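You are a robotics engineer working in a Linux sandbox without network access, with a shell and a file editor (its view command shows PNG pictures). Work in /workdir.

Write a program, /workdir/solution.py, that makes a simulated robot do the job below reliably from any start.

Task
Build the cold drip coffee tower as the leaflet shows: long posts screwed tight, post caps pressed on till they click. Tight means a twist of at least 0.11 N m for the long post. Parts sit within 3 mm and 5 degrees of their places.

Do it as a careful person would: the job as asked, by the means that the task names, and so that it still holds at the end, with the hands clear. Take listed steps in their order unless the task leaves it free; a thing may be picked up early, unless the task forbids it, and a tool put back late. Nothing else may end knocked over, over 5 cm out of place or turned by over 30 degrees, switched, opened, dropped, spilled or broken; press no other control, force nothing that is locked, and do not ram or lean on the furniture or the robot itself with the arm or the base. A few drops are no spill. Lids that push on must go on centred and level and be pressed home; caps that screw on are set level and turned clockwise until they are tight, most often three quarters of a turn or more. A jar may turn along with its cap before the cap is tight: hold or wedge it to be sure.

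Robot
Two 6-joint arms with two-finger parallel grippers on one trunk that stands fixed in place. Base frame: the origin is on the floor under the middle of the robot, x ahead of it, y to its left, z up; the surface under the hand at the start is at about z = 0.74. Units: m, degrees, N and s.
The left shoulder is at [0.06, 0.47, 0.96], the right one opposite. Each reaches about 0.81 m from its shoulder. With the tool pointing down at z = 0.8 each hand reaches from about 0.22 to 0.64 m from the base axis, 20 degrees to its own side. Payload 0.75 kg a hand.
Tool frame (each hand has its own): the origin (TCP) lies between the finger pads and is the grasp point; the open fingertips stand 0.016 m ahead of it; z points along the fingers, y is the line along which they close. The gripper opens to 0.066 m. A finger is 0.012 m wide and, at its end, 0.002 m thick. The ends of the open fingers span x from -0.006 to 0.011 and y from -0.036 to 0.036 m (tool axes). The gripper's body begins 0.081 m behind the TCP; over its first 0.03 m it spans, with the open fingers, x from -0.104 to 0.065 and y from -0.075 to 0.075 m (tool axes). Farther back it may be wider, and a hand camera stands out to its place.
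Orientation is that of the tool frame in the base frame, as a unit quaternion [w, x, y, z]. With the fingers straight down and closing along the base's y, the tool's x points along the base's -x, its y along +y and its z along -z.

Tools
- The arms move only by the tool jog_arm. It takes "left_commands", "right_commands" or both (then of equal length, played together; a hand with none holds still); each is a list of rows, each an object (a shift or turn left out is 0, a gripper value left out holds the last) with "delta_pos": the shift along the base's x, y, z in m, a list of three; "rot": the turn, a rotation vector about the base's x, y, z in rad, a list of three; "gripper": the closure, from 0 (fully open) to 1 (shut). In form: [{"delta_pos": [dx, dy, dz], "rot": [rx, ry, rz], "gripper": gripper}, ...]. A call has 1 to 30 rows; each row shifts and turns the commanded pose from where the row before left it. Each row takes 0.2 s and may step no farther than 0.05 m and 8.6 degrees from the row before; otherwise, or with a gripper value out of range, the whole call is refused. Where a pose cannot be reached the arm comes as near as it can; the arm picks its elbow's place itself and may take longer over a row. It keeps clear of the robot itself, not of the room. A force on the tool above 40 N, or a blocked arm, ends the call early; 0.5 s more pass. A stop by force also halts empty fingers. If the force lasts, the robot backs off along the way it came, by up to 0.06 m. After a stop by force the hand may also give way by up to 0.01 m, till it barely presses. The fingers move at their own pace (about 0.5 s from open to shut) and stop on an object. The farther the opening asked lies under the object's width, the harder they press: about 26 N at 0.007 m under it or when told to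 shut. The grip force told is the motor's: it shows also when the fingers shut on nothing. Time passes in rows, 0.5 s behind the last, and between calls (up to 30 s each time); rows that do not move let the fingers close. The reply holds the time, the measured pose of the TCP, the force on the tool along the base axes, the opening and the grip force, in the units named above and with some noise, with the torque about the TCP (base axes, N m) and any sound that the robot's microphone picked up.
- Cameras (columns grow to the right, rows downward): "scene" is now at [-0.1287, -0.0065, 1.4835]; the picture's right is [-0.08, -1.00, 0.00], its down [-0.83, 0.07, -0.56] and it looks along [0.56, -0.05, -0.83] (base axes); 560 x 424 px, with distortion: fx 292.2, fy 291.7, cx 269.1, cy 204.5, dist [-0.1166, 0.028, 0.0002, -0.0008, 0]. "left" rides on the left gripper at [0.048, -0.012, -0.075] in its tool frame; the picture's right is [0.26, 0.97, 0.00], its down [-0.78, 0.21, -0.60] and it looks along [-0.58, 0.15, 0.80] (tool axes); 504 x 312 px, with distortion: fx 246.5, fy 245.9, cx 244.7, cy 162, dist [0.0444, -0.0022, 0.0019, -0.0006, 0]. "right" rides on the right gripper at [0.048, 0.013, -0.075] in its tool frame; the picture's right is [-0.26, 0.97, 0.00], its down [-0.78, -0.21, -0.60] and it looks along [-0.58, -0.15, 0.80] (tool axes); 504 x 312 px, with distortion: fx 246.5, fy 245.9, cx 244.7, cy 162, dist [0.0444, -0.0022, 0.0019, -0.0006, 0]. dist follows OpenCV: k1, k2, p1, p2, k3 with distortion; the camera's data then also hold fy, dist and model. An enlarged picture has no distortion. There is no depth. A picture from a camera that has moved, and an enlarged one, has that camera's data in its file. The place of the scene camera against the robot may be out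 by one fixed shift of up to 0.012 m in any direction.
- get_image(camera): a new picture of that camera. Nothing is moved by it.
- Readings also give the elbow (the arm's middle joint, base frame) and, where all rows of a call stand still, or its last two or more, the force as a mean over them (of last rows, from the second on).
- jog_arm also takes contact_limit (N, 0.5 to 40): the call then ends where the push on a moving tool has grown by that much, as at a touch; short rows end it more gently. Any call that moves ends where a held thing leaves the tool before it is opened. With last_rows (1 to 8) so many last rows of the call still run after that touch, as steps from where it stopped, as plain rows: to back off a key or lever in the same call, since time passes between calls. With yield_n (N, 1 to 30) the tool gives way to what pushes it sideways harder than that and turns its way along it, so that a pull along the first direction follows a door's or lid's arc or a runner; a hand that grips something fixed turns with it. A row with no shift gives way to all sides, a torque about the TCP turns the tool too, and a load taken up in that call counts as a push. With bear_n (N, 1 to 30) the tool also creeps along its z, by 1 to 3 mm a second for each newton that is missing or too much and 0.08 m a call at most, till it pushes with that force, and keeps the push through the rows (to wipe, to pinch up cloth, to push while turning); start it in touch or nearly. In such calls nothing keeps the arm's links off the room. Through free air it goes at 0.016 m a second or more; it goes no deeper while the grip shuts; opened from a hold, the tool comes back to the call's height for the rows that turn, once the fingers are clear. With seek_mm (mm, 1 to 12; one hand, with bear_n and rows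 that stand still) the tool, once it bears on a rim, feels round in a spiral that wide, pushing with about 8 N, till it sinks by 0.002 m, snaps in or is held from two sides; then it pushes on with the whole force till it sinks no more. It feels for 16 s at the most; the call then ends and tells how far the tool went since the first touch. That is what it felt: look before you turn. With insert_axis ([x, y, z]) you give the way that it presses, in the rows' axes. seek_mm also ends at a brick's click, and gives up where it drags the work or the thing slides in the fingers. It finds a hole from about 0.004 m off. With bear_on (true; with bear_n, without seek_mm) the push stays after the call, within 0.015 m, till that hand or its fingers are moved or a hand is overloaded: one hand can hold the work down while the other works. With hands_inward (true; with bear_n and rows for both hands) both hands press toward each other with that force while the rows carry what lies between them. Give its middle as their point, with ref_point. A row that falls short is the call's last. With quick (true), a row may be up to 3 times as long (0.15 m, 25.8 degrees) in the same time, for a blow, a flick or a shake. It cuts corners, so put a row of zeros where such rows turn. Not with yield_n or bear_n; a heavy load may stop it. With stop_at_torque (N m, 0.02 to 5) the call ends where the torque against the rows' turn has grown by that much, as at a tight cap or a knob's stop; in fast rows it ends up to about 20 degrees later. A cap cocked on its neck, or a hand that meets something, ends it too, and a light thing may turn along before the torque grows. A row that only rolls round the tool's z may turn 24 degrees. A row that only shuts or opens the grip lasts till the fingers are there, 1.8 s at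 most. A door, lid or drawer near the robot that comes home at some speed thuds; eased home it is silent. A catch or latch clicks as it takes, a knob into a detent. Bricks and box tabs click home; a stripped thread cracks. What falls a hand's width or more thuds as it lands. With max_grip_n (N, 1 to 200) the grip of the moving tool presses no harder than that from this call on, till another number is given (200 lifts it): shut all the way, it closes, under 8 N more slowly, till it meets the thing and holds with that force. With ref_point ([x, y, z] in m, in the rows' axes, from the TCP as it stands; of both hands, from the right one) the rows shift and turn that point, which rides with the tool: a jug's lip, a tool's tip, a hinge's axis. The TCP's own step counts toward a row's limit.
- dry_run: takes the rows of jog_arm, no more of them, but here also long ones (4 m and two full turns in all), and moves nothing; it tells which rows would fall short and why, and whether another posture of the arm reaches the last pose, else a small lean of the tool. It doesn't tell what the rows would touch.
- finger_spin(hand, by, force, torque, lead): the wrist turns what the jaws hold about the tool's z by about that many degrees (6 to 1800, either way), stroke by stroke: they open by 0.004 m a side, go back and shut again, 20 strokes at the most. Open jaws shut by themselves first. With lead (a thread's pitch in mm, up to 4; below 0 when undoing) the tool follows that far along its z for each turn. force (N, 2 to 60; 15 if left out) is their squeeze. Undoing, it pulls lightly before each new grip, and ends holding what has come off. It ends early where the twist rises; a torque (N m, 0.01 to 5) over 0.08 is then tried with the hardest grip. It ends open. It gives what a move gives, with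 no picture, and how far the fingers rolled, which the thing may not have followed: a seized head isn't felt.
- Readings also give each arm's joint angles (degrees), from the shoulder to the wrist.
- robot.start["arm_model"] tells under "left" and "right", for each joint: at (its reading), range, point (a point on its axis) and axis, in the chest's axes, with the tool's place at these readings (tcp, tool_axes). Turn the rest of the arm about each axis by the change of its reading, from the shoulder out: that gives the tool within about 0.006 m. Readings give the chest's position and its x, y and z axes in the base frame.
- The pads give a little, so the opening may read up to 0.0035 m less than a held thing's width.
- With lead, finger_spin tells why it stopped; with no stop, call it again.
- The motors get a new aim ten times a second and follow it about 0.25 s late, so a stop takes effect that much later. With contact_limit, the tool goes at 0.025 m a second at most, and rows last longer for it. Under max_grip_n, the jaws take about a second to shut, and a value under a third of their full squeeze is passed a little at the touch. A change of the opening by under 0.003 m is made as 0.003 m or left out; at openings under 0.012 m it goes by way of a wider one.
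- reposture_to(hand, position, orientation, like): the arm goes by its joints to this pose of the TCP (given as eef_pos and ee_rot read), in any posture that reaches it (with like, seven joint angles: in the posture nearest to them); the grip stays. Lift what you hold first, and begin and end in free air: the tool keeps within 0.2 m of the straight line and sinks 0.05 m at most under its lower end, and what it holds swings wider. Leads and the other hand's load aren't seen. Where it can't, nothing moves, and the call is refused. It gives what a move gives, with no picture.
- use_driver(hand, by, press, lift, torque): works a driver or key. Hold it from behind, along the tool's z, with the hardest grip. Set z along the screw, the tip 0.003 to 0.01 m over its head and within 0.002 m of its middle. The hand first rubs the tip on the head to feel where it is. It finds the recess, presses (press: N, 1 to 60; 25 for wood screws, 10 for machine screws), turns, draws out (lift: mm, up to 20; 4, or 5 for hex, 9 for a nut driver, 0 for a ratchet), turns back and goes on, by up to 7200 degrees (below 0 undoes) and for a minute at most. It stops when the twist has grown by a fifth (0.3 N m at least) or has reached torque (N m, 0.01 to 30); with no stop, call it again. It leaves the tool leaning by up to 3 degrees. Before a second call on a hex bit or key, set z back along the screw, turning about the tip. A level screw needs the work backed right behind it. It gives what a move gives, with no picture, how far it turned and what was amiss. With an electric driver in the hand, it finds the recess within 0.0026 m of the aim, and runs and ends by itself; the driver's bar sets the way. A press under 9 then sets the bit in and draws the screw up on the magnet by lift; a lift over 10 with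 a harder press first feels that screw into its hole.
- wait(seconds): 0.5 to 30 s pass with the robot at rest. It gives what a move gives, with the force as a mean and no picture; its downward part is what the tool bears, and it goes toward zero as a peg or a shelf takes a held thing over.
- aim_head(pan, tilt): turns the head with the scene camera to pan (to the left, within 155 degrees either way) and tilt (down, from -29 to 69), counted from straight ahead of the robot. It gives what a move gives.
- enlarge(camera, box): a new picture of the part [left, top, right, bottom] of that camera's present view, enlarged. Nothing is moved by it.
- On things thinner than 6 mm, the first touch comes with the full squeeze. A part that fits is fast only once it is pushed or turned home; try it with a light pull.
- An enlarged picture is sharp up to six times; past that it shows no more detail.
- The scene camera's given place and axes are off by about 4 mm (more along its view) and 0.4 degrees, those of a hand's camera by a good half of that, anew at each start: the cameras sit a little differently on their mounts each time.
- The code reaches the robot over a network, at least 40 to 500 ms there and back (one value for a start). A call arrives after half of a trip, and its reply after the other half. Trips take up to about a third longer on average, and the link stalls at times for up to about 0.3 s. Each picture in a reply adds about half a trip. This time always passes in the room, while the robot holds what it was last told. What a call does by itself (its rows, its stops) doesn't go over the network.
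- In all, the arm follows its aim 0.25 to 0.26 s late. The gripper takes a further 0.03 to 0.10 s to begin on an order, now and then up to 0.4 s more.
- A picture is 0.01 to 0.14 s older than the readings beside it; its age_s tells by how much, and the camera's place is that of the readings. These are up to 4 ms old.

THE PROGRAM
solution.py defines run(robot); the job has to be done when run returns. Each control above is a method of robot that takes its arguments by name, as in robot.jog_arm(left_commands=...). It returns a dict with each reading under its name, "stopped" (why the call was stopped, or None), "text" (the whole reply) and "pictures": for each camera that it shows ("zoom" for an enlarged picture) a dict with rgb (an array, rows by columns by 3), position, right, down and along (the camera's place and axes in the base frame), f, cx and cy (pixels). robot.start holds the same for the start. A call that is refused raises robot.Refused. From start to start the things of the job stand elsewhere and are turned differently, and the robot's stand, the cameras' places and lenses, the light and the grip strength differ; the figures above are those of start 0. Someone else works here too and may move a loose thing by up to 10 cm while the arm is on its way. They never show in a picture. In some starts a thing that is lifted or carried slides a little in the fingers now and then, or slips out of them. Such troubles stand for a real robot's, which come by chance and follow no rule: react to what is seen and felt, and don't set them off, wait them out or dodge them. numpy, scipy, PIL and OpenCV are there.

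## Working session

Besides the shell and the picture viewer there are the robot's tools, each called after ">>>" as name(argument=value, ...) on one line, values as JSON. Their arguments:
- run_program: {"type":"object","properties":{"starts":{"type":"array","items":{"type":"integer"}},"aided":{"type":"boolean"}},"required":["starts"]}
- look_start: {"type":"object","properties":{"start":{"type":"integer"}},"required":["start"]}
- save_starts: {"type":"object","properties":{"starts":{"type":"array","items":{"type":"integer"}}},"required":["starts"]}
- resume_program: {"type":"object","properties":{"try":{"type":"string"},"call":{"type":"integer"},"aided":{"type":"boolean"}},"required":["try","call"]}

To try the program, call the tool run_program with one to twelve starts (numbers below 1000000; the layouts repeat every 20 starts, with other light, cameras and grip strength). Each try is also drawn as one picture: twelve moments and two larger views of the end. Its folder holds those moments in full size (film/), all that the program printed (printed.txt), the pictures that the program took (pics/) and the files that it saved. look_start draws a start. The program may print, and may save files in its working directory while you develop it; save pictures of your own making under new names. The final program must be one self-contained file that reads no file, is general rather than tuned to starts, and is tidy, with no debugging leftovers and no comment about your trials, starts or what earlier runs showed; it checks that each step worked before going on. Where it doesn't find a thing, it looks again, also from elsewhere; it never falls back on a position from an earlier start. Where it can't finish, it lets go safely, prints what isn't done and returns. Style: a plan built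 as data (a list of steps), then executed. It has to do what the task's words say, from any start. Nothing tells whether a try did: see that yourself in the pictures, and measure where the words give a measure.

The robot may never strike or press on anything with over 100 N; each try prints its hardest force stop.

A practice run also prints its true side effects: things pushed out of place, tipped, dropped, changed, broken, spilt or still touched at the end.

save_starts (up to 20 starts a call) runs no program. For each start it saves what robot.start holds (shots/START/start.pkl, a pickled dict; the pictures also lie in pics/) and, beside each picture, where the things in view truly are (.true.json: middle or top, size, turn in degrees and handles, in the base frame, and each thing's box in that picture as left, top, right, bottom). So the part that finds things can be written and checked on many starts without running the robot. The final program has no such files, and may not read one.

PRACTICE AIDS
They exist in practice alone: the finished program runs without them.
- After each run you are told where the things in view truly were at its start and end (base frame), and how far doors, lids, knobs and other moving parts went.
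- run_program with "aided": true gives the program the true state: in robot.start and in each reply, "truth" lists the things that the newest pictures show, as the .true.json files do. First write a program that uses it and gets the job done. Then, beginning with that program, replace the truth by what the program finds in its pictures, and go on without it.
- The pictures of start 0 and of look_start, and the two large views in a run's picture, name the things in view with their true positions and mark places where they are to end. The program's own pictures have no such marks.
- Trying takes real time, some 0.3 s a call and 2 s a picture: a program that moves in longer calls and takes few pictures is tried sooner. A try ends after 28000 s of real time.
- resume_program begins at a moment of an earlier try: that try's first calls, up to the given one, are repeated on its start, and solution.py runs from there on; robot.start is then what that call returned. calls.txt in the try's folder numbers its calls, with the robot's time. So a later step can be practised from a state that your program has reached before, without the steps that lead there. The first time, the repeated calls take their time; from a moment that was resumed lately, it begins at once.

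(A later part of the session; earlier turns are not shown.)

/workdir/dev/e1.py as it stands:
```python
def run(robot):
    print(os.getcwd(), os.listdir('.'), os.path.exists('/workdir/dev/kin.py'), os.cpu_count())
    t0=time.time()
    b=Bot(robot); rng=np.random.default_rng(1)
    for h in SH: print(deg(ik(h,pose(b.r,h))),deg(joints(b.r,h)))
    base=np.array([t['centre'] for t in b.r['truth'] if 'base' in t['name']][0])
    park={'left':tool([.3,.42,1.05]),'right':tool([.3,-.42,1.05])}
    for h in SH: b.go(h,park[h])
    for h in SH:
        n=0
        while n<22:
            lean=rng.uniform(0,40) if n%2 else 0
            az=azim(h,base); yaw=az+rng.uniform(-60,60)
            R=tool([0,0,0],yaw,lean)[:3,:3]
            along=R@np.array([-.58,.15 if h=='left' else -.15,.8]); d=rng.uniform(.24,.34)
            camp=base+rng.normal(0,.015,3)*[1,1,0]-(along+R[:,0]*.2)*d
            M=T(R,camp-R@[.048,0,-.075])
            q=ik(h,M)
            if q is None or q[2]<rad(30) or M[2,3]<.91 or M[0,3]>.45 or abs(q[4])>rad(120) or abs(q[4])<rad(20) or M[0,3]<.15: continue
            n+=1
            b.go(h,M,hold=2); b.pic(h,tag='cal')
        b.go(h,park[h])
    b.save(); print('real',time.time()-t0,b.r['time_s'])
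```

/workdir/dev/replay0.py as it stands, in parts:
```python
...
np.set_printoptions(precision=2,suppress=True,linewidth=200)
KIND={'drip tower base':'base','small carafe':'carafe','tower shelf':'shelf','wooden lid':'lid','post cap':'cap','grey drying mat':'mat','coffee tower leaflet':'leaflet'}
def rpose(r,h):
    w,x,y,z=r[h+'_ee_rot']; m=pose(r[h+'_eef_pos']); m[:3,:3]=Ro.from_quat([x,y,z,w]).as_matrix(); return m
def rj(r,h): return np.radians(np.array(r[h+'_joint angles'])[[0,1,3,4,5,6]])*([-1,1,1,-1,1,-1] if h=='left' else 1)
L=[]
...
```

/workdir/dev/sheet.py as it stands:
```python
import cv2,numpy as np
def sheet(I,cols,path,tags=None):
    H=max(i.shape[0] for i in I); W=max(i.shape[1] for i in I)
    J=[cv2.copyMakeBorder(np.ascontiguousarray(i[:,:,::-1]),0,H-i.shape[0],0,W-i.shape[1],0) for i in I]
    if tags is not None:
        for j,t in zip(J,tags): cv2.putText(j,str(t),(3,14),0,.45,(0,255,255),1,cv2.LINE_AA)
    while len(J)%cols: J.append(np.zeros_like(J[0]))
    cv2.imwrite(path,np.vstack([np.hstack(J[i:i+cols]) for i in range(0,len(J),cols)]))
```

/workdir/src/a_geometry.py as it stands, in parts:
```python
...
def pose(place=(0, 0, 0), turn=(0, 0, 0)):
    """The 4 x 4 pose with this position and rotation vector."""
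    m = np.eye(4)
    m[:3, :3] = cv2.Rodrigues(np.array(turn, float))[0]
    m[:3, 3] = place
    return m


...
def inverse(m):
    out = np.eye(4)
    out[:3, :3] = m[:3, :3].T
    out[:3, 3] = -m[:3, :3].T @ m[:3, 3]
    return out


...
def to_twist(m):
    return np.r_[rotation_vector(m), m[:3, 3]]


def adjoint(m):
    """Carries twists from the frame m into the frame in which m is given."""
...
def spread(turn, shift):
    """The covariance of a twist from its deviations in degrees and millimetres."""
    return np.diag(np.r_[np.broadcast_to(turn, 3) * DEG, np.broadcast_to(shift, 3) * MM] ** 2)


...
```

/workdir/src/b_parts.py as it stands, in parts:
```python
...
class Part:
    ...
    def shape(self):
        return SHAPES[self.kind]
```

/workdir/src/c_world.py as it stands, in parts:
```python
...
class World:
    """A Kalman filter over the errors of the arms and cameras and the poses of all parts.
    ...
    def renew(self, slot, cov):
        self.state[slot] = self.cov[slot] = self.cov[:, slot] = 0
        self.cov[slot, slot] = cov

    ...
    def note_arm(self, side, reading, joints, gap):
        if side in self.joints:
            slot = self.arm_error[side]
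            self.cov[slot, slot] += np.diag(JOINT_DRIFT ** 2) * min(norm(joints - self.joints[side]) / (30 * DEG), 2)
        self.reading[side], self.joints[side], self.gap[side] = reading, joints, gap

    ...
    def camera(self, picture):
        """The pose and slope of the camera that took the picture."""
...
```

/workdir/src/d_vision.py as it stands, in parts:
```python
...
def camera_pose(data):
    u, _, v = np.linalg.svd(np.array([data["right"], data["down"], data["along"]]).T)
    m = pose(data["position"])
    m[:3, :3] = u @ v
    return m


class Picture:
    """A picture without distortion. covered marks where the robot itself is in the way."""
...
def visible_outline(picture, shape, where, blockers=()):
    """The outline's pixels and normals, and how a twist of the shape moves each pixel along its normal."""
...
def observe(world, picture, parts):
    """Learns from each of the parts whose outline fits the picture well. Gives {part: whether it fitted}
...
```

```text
18 left 250 0.03s base:0.89/19/0.7 shelf:0.85/255/1.1 long po:0.58/57/1.7 long po:0.62/55/1.8 filter :0.57/160/0.5
19 left 250 0.03s base:0.89/19/0.9 shelf:0.86/263/1.2 !long po:0.53/84/1.1 long po:0.62/58/2.1 filter :0.56/160/0.4
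20 left 250 0.02s base:0.89/19/0.3 shelf:0.85/263/0.8 long po:0.62/84/2.0 long po:0.53/98/0.9 filter :0.58/160/0.6
21 left 250 0.02s base:0.95/19/0.5 shelf:0.86/263/0.8 long po:0.66/83/1.6 long po:0.70/98/2.8 filter :0.57/160/0.7
22 left 743 0.01s shelf:0.97/107/1.8
23 right 250 0.04s base:0.97/53/0.9 shelf:0.83/185/0.9 short p:1.00/21/1.5 water c:0.64/160/1.1 lid:0.80/94/0.9 cap:0.92/39/4.2
24 right 743 0.01s shelf:0.97/64/1.1
25 right 250 0.03s base:1.00/70/1.0 shelf:0.84/185/0.5 short p:0.79/54/1.4 short p:1.00/15/1.2 water c:0.64/162/1.5 lid:0.75/97/0.7 cap:0.92/37/2.1
26 right 250 0.03s base:0.88/69/0.9 shelf:0.81/185/0.6 short p:0.78/97/0.7 short p:0.97/30/0.9 water c:0.65/162/1.2 lid:0.81/98/0.6 cap:0.97/32/1.5
27 right 250 0.03s base:0.96/69/0.7 shelf:0.83/186/0.5 short p:0.76/97/0.6 short p:0.75/80/0.8 water c:0.66/162/1.1 lid:0.79/98/0.6 cap:0.93/41/1.8
28 right 250 0.03s base:1.00/69/0.4 shelf:0.82/186/0.5 short p:0.81/97/1.0 short p:0.84/98/0.8 water c:0.65/162/1.0 lid:0.79/95/0.3 cap:0.94/33/1.0
29 right 250 0.03s base:0.96/70/0.3 shelf:0.83/186/0.4 short p:0.81/97/0.8 short p:0.85/97/0.8 water c:0.64/162/0.9 lid:0.74/99/0.7 cap:1.00/33/1.0
30 right 250 0.03s base:0.97/69/0.6 shelf:0.82/186/0.4 short p:0.84/97/0.7 short p:0.84/98/0.9 water c:0.66/162/0.7 lid:0.77/98/0.7 cap:0.91/42/1.2
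31 right 743 0.01s shelf:0.98/64/1.1
32 right 382 0.08s base:0.94/232/1.8 water c:0.90/40/3.4 cap:0.83/81/2.6
33 left 625 0.06s !carafe:0.34/96/2.4 !cap:0.47/40/3.2
34 left 625 0.08s base:0.86/21/3.4 !carafe:0.20/139/1.2 !filter :0.31/53/0.7 !cap:0.11/81/0.9
35 right 625 0.06s base:0.96/27/1.2 short p:0.92/97/1.9 short p:0.94/97/2.0 water c:0.87/59/1.3
36 left 382 0.05s shelf:0.96/210/4.8 !filter :0.61/23/1.0
37 left 382 0.06s shelf:0.98/229/5.2 filter :0.67/48/2.9
38 left 625 0.05s shelf:1.00/15/1.5 filter :0.83/146/2.5
39 left 625 0.06s shelf:0.92/35/2.7 long po:0.72/18/2.0 long po:1.00/19/4.2 !filter :0.83/178/5.6
40 left 625 0.05s !carafe:0.58/24/2.6 stem fi:0.74/151/2.6
41 left 625 0.05s carafe:0.69/61/3.8 !filter :0.52/40/1.2 !stem fi:0.40/167/1.3
42 right 625 0.06s base:0.88/69/1.9 water c:0.98/98/2.4 lid:0.90/20/1.4
43 right 625 0.06s base:0.90/79/2.0 short p:0.95/19/0.8 short p:0.95/21/1.1 water c:0.91/156/0.8
44 right 958 0.05s lid:0.70/164/0.7
45 right 959 0.06s lid:0.74/142/1.6
46 left 625 0.07s base:0.74/38/4.0 !long po:0.36/97/0.9 !long po:0.34/97/2.2
47 left 959 0.05s cap:1.00/77/3.2
48 left 959 0.05s carafe:0.97/39/2.7 cap:0.97/82/1.8
49 right 250 0.10s !shelf:0.46/173/2.2 long po:0.84/86/2.1 long po:0.81/78/1.8 carafe:0.78/65/2.3 filter :0.82/168/1.7 stem fi:0.67/88/0.8
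50 scene 820 0.03s base:0.96/185/1.9 shelf:0.97/112/1.1 long po:1.00/54/1.6 long po:0.95/98/1.9 filter :0.96/75/0.9 cap:0.83/81/1.1
51 right 250 0.04s shelf:0.85/186/2.2 long po:0.85/85/1.0 long po:0.78/78/1.1 carafe:0.68/62/1.9 filter :0.71/164/1.8 stem fi:0.83/86/2.5
52 scene 820 0.03s base:0.97/185/1.9 shelf:0.97/111/0.7 long po:1.00/62/1.4 long po:0.95/98/1.6 filter :0.91/75/0.7 cap:0.82/81/1.1
left [-0.65  1.04 -0.48 -0.47 -1.36  0.27 -0.    1.8  -1.4   2.46] [0.17 0.31 0.36 0.23 0.3  0.4  0.48 1.07 2.75 2.  ] 
  cam [-0.29 -0.31 -0.33  4.81  1.87 -0.54] [0.17 0.21 0.25 1.04 0.91 0.93]
right [-1.38  0.65  0.04  2.12  0.82 -1.31  0.76  0.85 -0.92 -0.8 ] [0.1  0.26 0.36 0.15 0.13 0.34 0.38 1.17 2.51 1.98] 
  cam [-0.27  0.01  0.   -1.56  0.23 -1.57] [0.12 0.19 0.24 0.71 0.82 0.56]
scene [-0.06 -0.13  0.25 -2.85  1.83  8.21]
base [ 2.15 -2.25 -0.09] 0.42917538980035197
shelf [ 2.24 -3.2   1.61] 4.693675030140484
shelf [-0.63 -2.94 -1.37] 0.5191988389132448
long post [ 2.3  -2.32 -0.22] 0.1706468384380764
long post [ 2.68 -2.44  0.32] 0.052891916116777606
short post [ 0.98 -2.74 -1.74] 0.1975384310901466
short post [ 0.69 -3.03 -2.05] 0.24263157947892666
water cup [ 1.19 -2.79 -1.44] 0.1448242675119795
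carafe [ 2.34 -1.29  0.05] 0.18988694148998178
filter cup [ 2.54 -1.93  0.67] 0.24403133158517848
stem filter [ 2.96 -0.7   0.48] 0.3676412168313591
lid [-0.12 -2.88 -1.82] 0.24404784043039213
cap [ 1.93 -3.38 -1.62] 0.2997515520171246
cap [ 1.27 -1.03 -0.04] 0.23286567163529165
```

View /workdir/pics/a.png

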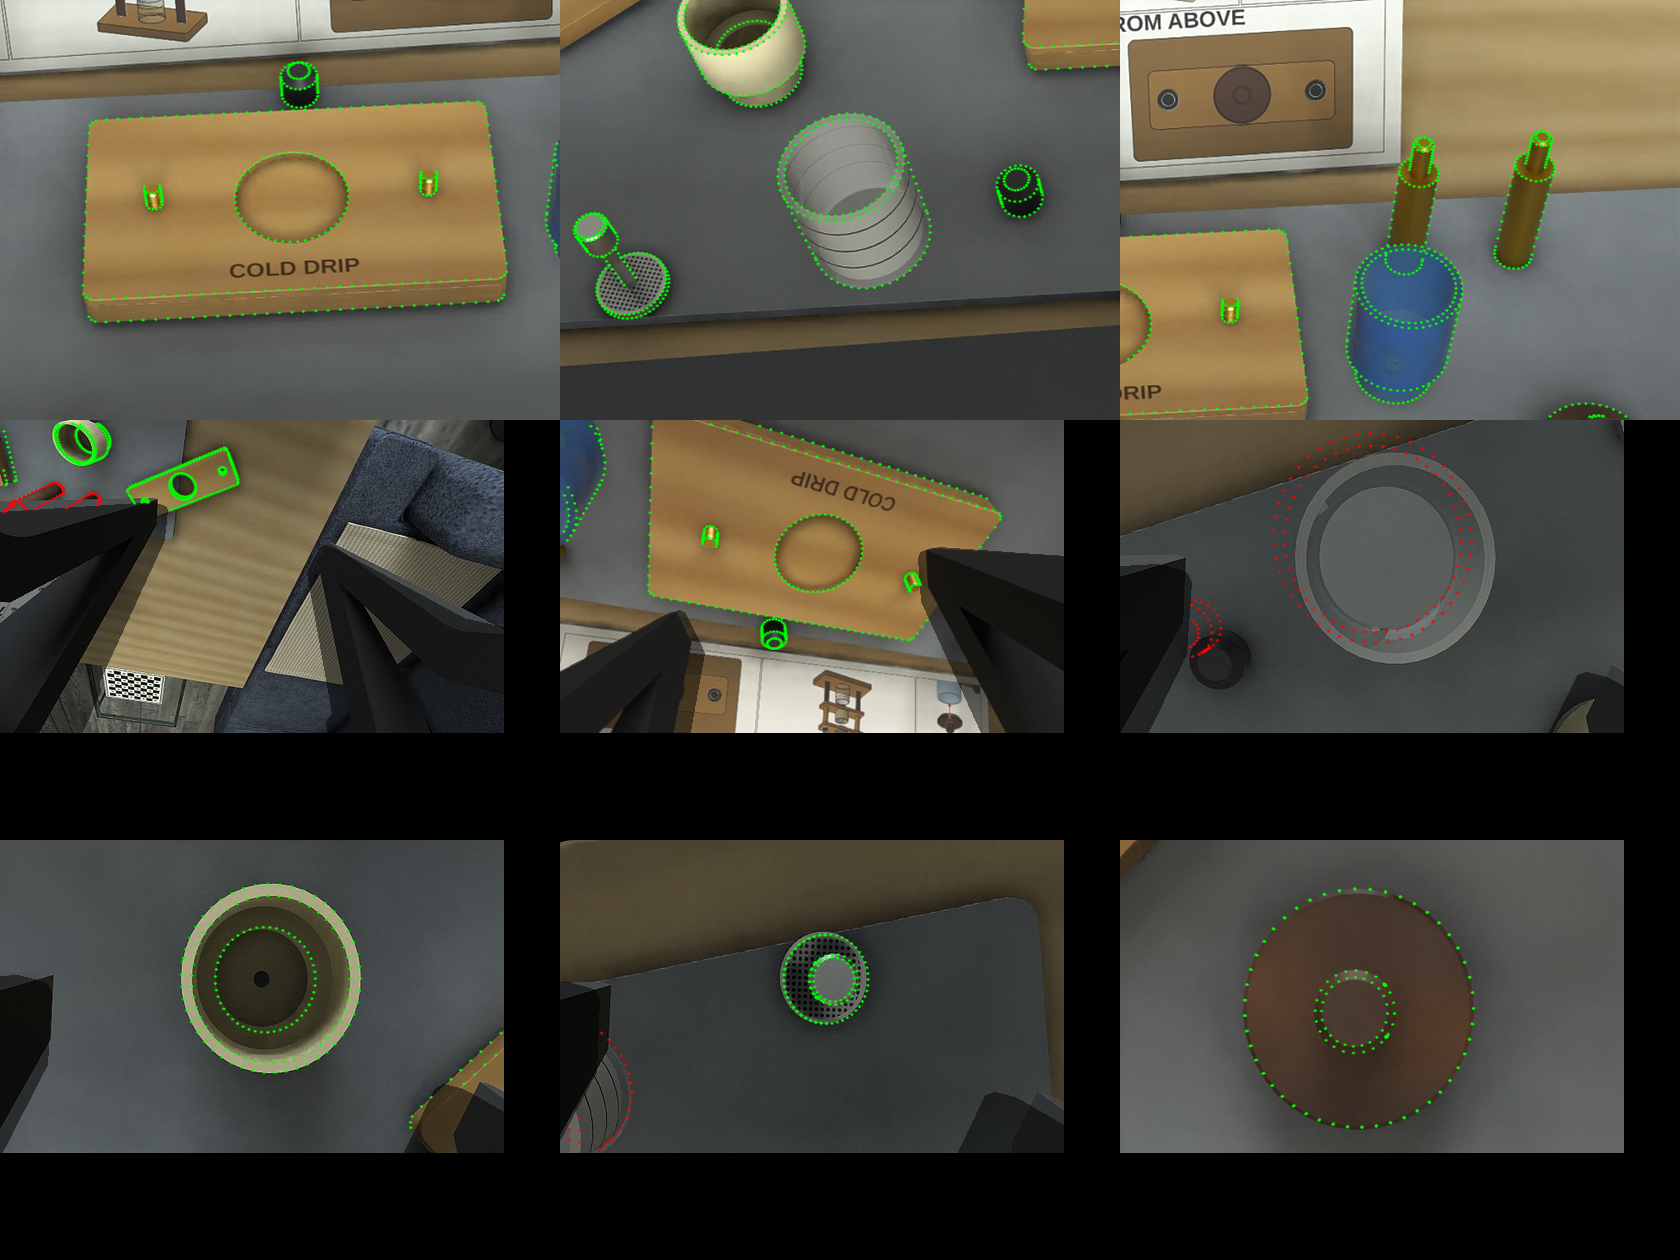

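```bash
cd /workdir; cat > dev/common.py <<'E'
import sys,pickle,time,glob,json; sys.path.insert(0,'/workdir/dev')
from sheet import sheet
for _f in sorted(glob.glob('/workdir/src/[a-y]_*.py')): exec(compile(open(_f).read(),_f,'exec'))
from scipy.spatial.transform import Rotation as Ro
np.set_printoptions(precision=2,suppress=True,linewidth=220)
KIND={'drip tower base':'base','small carafe':'carafe','tower shelf':'shelf','wooden lid':'lid','post cap':'cap','grey drying mat':'mat','coffee tower leaflet':'leaflet'}
def rpose(r,h):
    w,x,y,z=r[h+'_ee_rot']; m=pose(r[h+'_eef_pos']); m[:3,:3]=Ro.from_quat([x,y,z,w]).as_matrix(); return m
def rj(r,h): return np.radians(np.array(r[h+'_joint angles'])[[0,1,3,4,5,6]])*([-1,1,1,-1,1,-1] if h=='left' else 1)
L=[]
def trace(what,*a):
    if what=='fit': L.append(a[1:])
def draw(pic,L):
    im=pic.rgb.copy(); im[pic.covered>0]//=2
    for part,fit,ok in L:
        for x,y in visible_outline(pic,part.shape,fit.where)[0]: cv2.circle(im,(int(x*16),int(y*16)),12,(0,255,0) if ok else (255,0,0),-1,cv2.LINE_AA,4)
    return im
U=np.repeat([DEG,MM],3)
E
cat > /tmp/t.py <<'E'
exec(open('/workdir/dev/common.py').read())
for run in sys.argv[1:]:
  d=pickle.load(open(f'runs/{run}/data.pkl','rb'))
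  rows={h:[] for h in SIDES}
  for i,p in enumerate(d['pics']):
    h=p['cam']
    if h=='scene' or 15<=i<=22 and '005' in run or 24<=i<=31 and '005' in run: continue
    w=World()
    for t in d['start']['truth']:
        k=KIND.get(t['name'],t['name'])
        if k in('mat','leaflet') or t['tilt']>1: continue
        m=pose(np.array(t['centre'])-[0,0,t['size'][2]/2],[0,0,t['yaw']*DEG]); m[2,3]=MAT_TOP
        w.add(k,m,spread((.05,.05,.3),(.4,.4,.1)))
    w.parts.sort(key=lambda p:-p.shape.size)
    w.renew(w.table.slot,spread(0,0))
    for s in SIDES: w.note_arm(s,rpose(p['r'],s),rj(p['r'],s),p['r'][s+'_finger_gap'])
    pic=Picture(h,p['rgb'],camera_pose(p),p['f'],(p['cx'],p['cy'])); L.clear()
    observe(w,pic,w.parts)
    C,S=w.camera(pic); A=adjoint(inverse(C))@S; cov=A@w.cov@A.T
    print(i,h,np.round(rj(p['r'],h)/DEG),to_twist(inverse(pic.given)@C)/U,np.sqrt(np.diag(cov))/U,' '.join('%s%s:%.1f'%('' if ok else '!',a.kind[:4],f.support) for a,f,ok in L))
E
python3 /tmp/t.py 005_start0 | sort -s -k2,2
```

```text
14 left [ -4. -22. 104.  -0.  98.  -4.] [-1.39 -0.65 -0.41  2.25  2.3   2.95] [0.36 0.19 0.23 1.48 2.49 2.45] base:0.9 !long:0.4 !long:0.5 filt:0.6
33 left [-50.  22.  90.  -6.  87. -16.] [-1.42 -0.82 -0.75 -3.15 -2.12  4.98] [0.54 0.4  0.63 1.68 1.76 0.79] cara:1.0 cap:0.9
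34 left [-64. -13. 133.  10.  47. -38.] [-0.51 -1.67 -0.72 -3.79  1.26  1.07] [0.14 0.17 0.11 0.9  0.7  0.6 ] base:0.9 cara:0.9 filt:1.0 cap:0.9
36 left [-15.  24.  92.  -2.  84.  -5.] [-0.  0.  0. -0. -0.  0.] [2.93 2.45 2.82 8.72 6.82 9.26] !filt:0.5
37 left [-19. -12. 139.   3.  38. -11.] [-0.12  0.13  0.32 -5.59  4.54  3.57] [0.33 0.83 0.74 2.11 2.13 2.41] filt:1.0
38 left [-34.  28.  81.  -4.  90. -12.] [-1.13 -1.57  0.59  0.42  0.37  1.76] [0.27 0.35 0.71 1.16 1.06 0.82] filt:0.7
39 left [-44.  -8. 129.   7.  44. -25.] [-1.21 -1.09 -0.5  -3.62 -0.35  0.69] [0.17 0.21 0.23 1.11 0.94 0.76] long:1.0 long:1.0 filt:0.9
40 left [-40.   7. 112.  -5.  80. -12.] [-0.57 -0.95 -0.44 -1.02  3.35 -1.37] [0.32 0.87 2.51 1.12 1.21 1.1 ] stem:0.8
41 left [-58. -33. 149.  10.  51. -36.] [  0.04  -1.39  -0.46   1.37   8.2  -10.7 ] [0.28 0.26 0.26 1.43 1.63 1.  ] cara:0.6 filt:0.6 !stem:0.4
46 left [-42.   6. 102.   5.  58. -22.] [-1.27 -1.01 -0.41 -3.22 -0.54  2.02] [0.13 0.15 0.12 0.72 0.58 0.52] base:0.8 long:0.9 long:1.0
47 left [-54.  35.  66.  -7.  98. -19.] [-0.9  -1.06 -0.38 -3.61  0.33  5.53] [0.58 1.   2.39 2.48 2.29 2.32] !cara:0.1 cap:1.0
48 left [-68.  -2. 122.  10.  48. -39.] [-0.98 -1.28 -0.76 -5.85 -0.75  1.04] [0.34 0.55 0.48 1.78 1.8  1.31] cara:1.0 cap:1.0
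23 right [  4. -22. 103.   1.  98.   4.] [ 0.99  1.38  0.46  1.27  0.12 -2.34] [0.19 0.12 0.09 1.   1.44 1.1 ] base:1.0 shel:0.8 shor:1.0 wate:0.6 lid:0.8 cap:0.9
32 right [58. 24. 84. -7. 58. 30.] [ 1.64  0.06  1.   -4.98  2.08  1.11] [0.14 0.17 0.14 0.84 0.72 0.4 ] base:0.9 wate:0.9 cap:0.9
35 right [ 41.   4. 107.  -5.  56.  22.] [ 1.29 -0.07  0.86 -2.57  0.93 -1.25] [0.15 0.15 0.12 0.7  0.68 0.51] base:1.0 shor:0.9 shor:0.9 wate:0.9
42 right [ 40.  40.  57.   6. 101.  15.] [ 2.97  2.25  0.94 -7.01  7.09  1.16] [0.36 0.23 0.21 0.92 1.28 0.58] base:0.9 wate:1.0 !lid:0.5
43 right [ 49.   1. 116.  -7.  49.  27.] [ 1.27 -0.56  1.07 -1.77  1.08 -2.08] [0.2  0.28 0.22 1.25 0.97 0.72] !base:0.4 shor:1.0 shor:1.0 wate:0.9
44 right [36. 21. 95.  5. 84. 11.] [ 1.6   1.37  0.53 -1.76  3.01  0.21] [0.38 0.88 2.55 1.51 1.56 1.01] lid:0.8
45 right [ 47. -16. 139.  -7.  43.  28.] [ 1.   -1.57  2.3   0.51 -0.48 -0.52] [0.32 1.   1.   2.96 1.43 1.08] lid:0.7
49 right [  27.    3.  115.   65.   55. -100.] [-1.55 -0.64  0.33 -2.7   6.71 -0.96] [0.16 0.2  0.11 1.88 1.26 1.18] long:0.8 long:0.8 cara:0.8 filt:0.8 stem:0.7
51 right [  27.    3.  115.   65.   55. -100.] [-1.7  -0.44  0.52 -4.89  5.86 -2.07] [0.17 0.2  0.11 1.9  1.28 1.19] long:0.8 long:0.8 cara:0.7 filt:0.8 stem:0.8
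```

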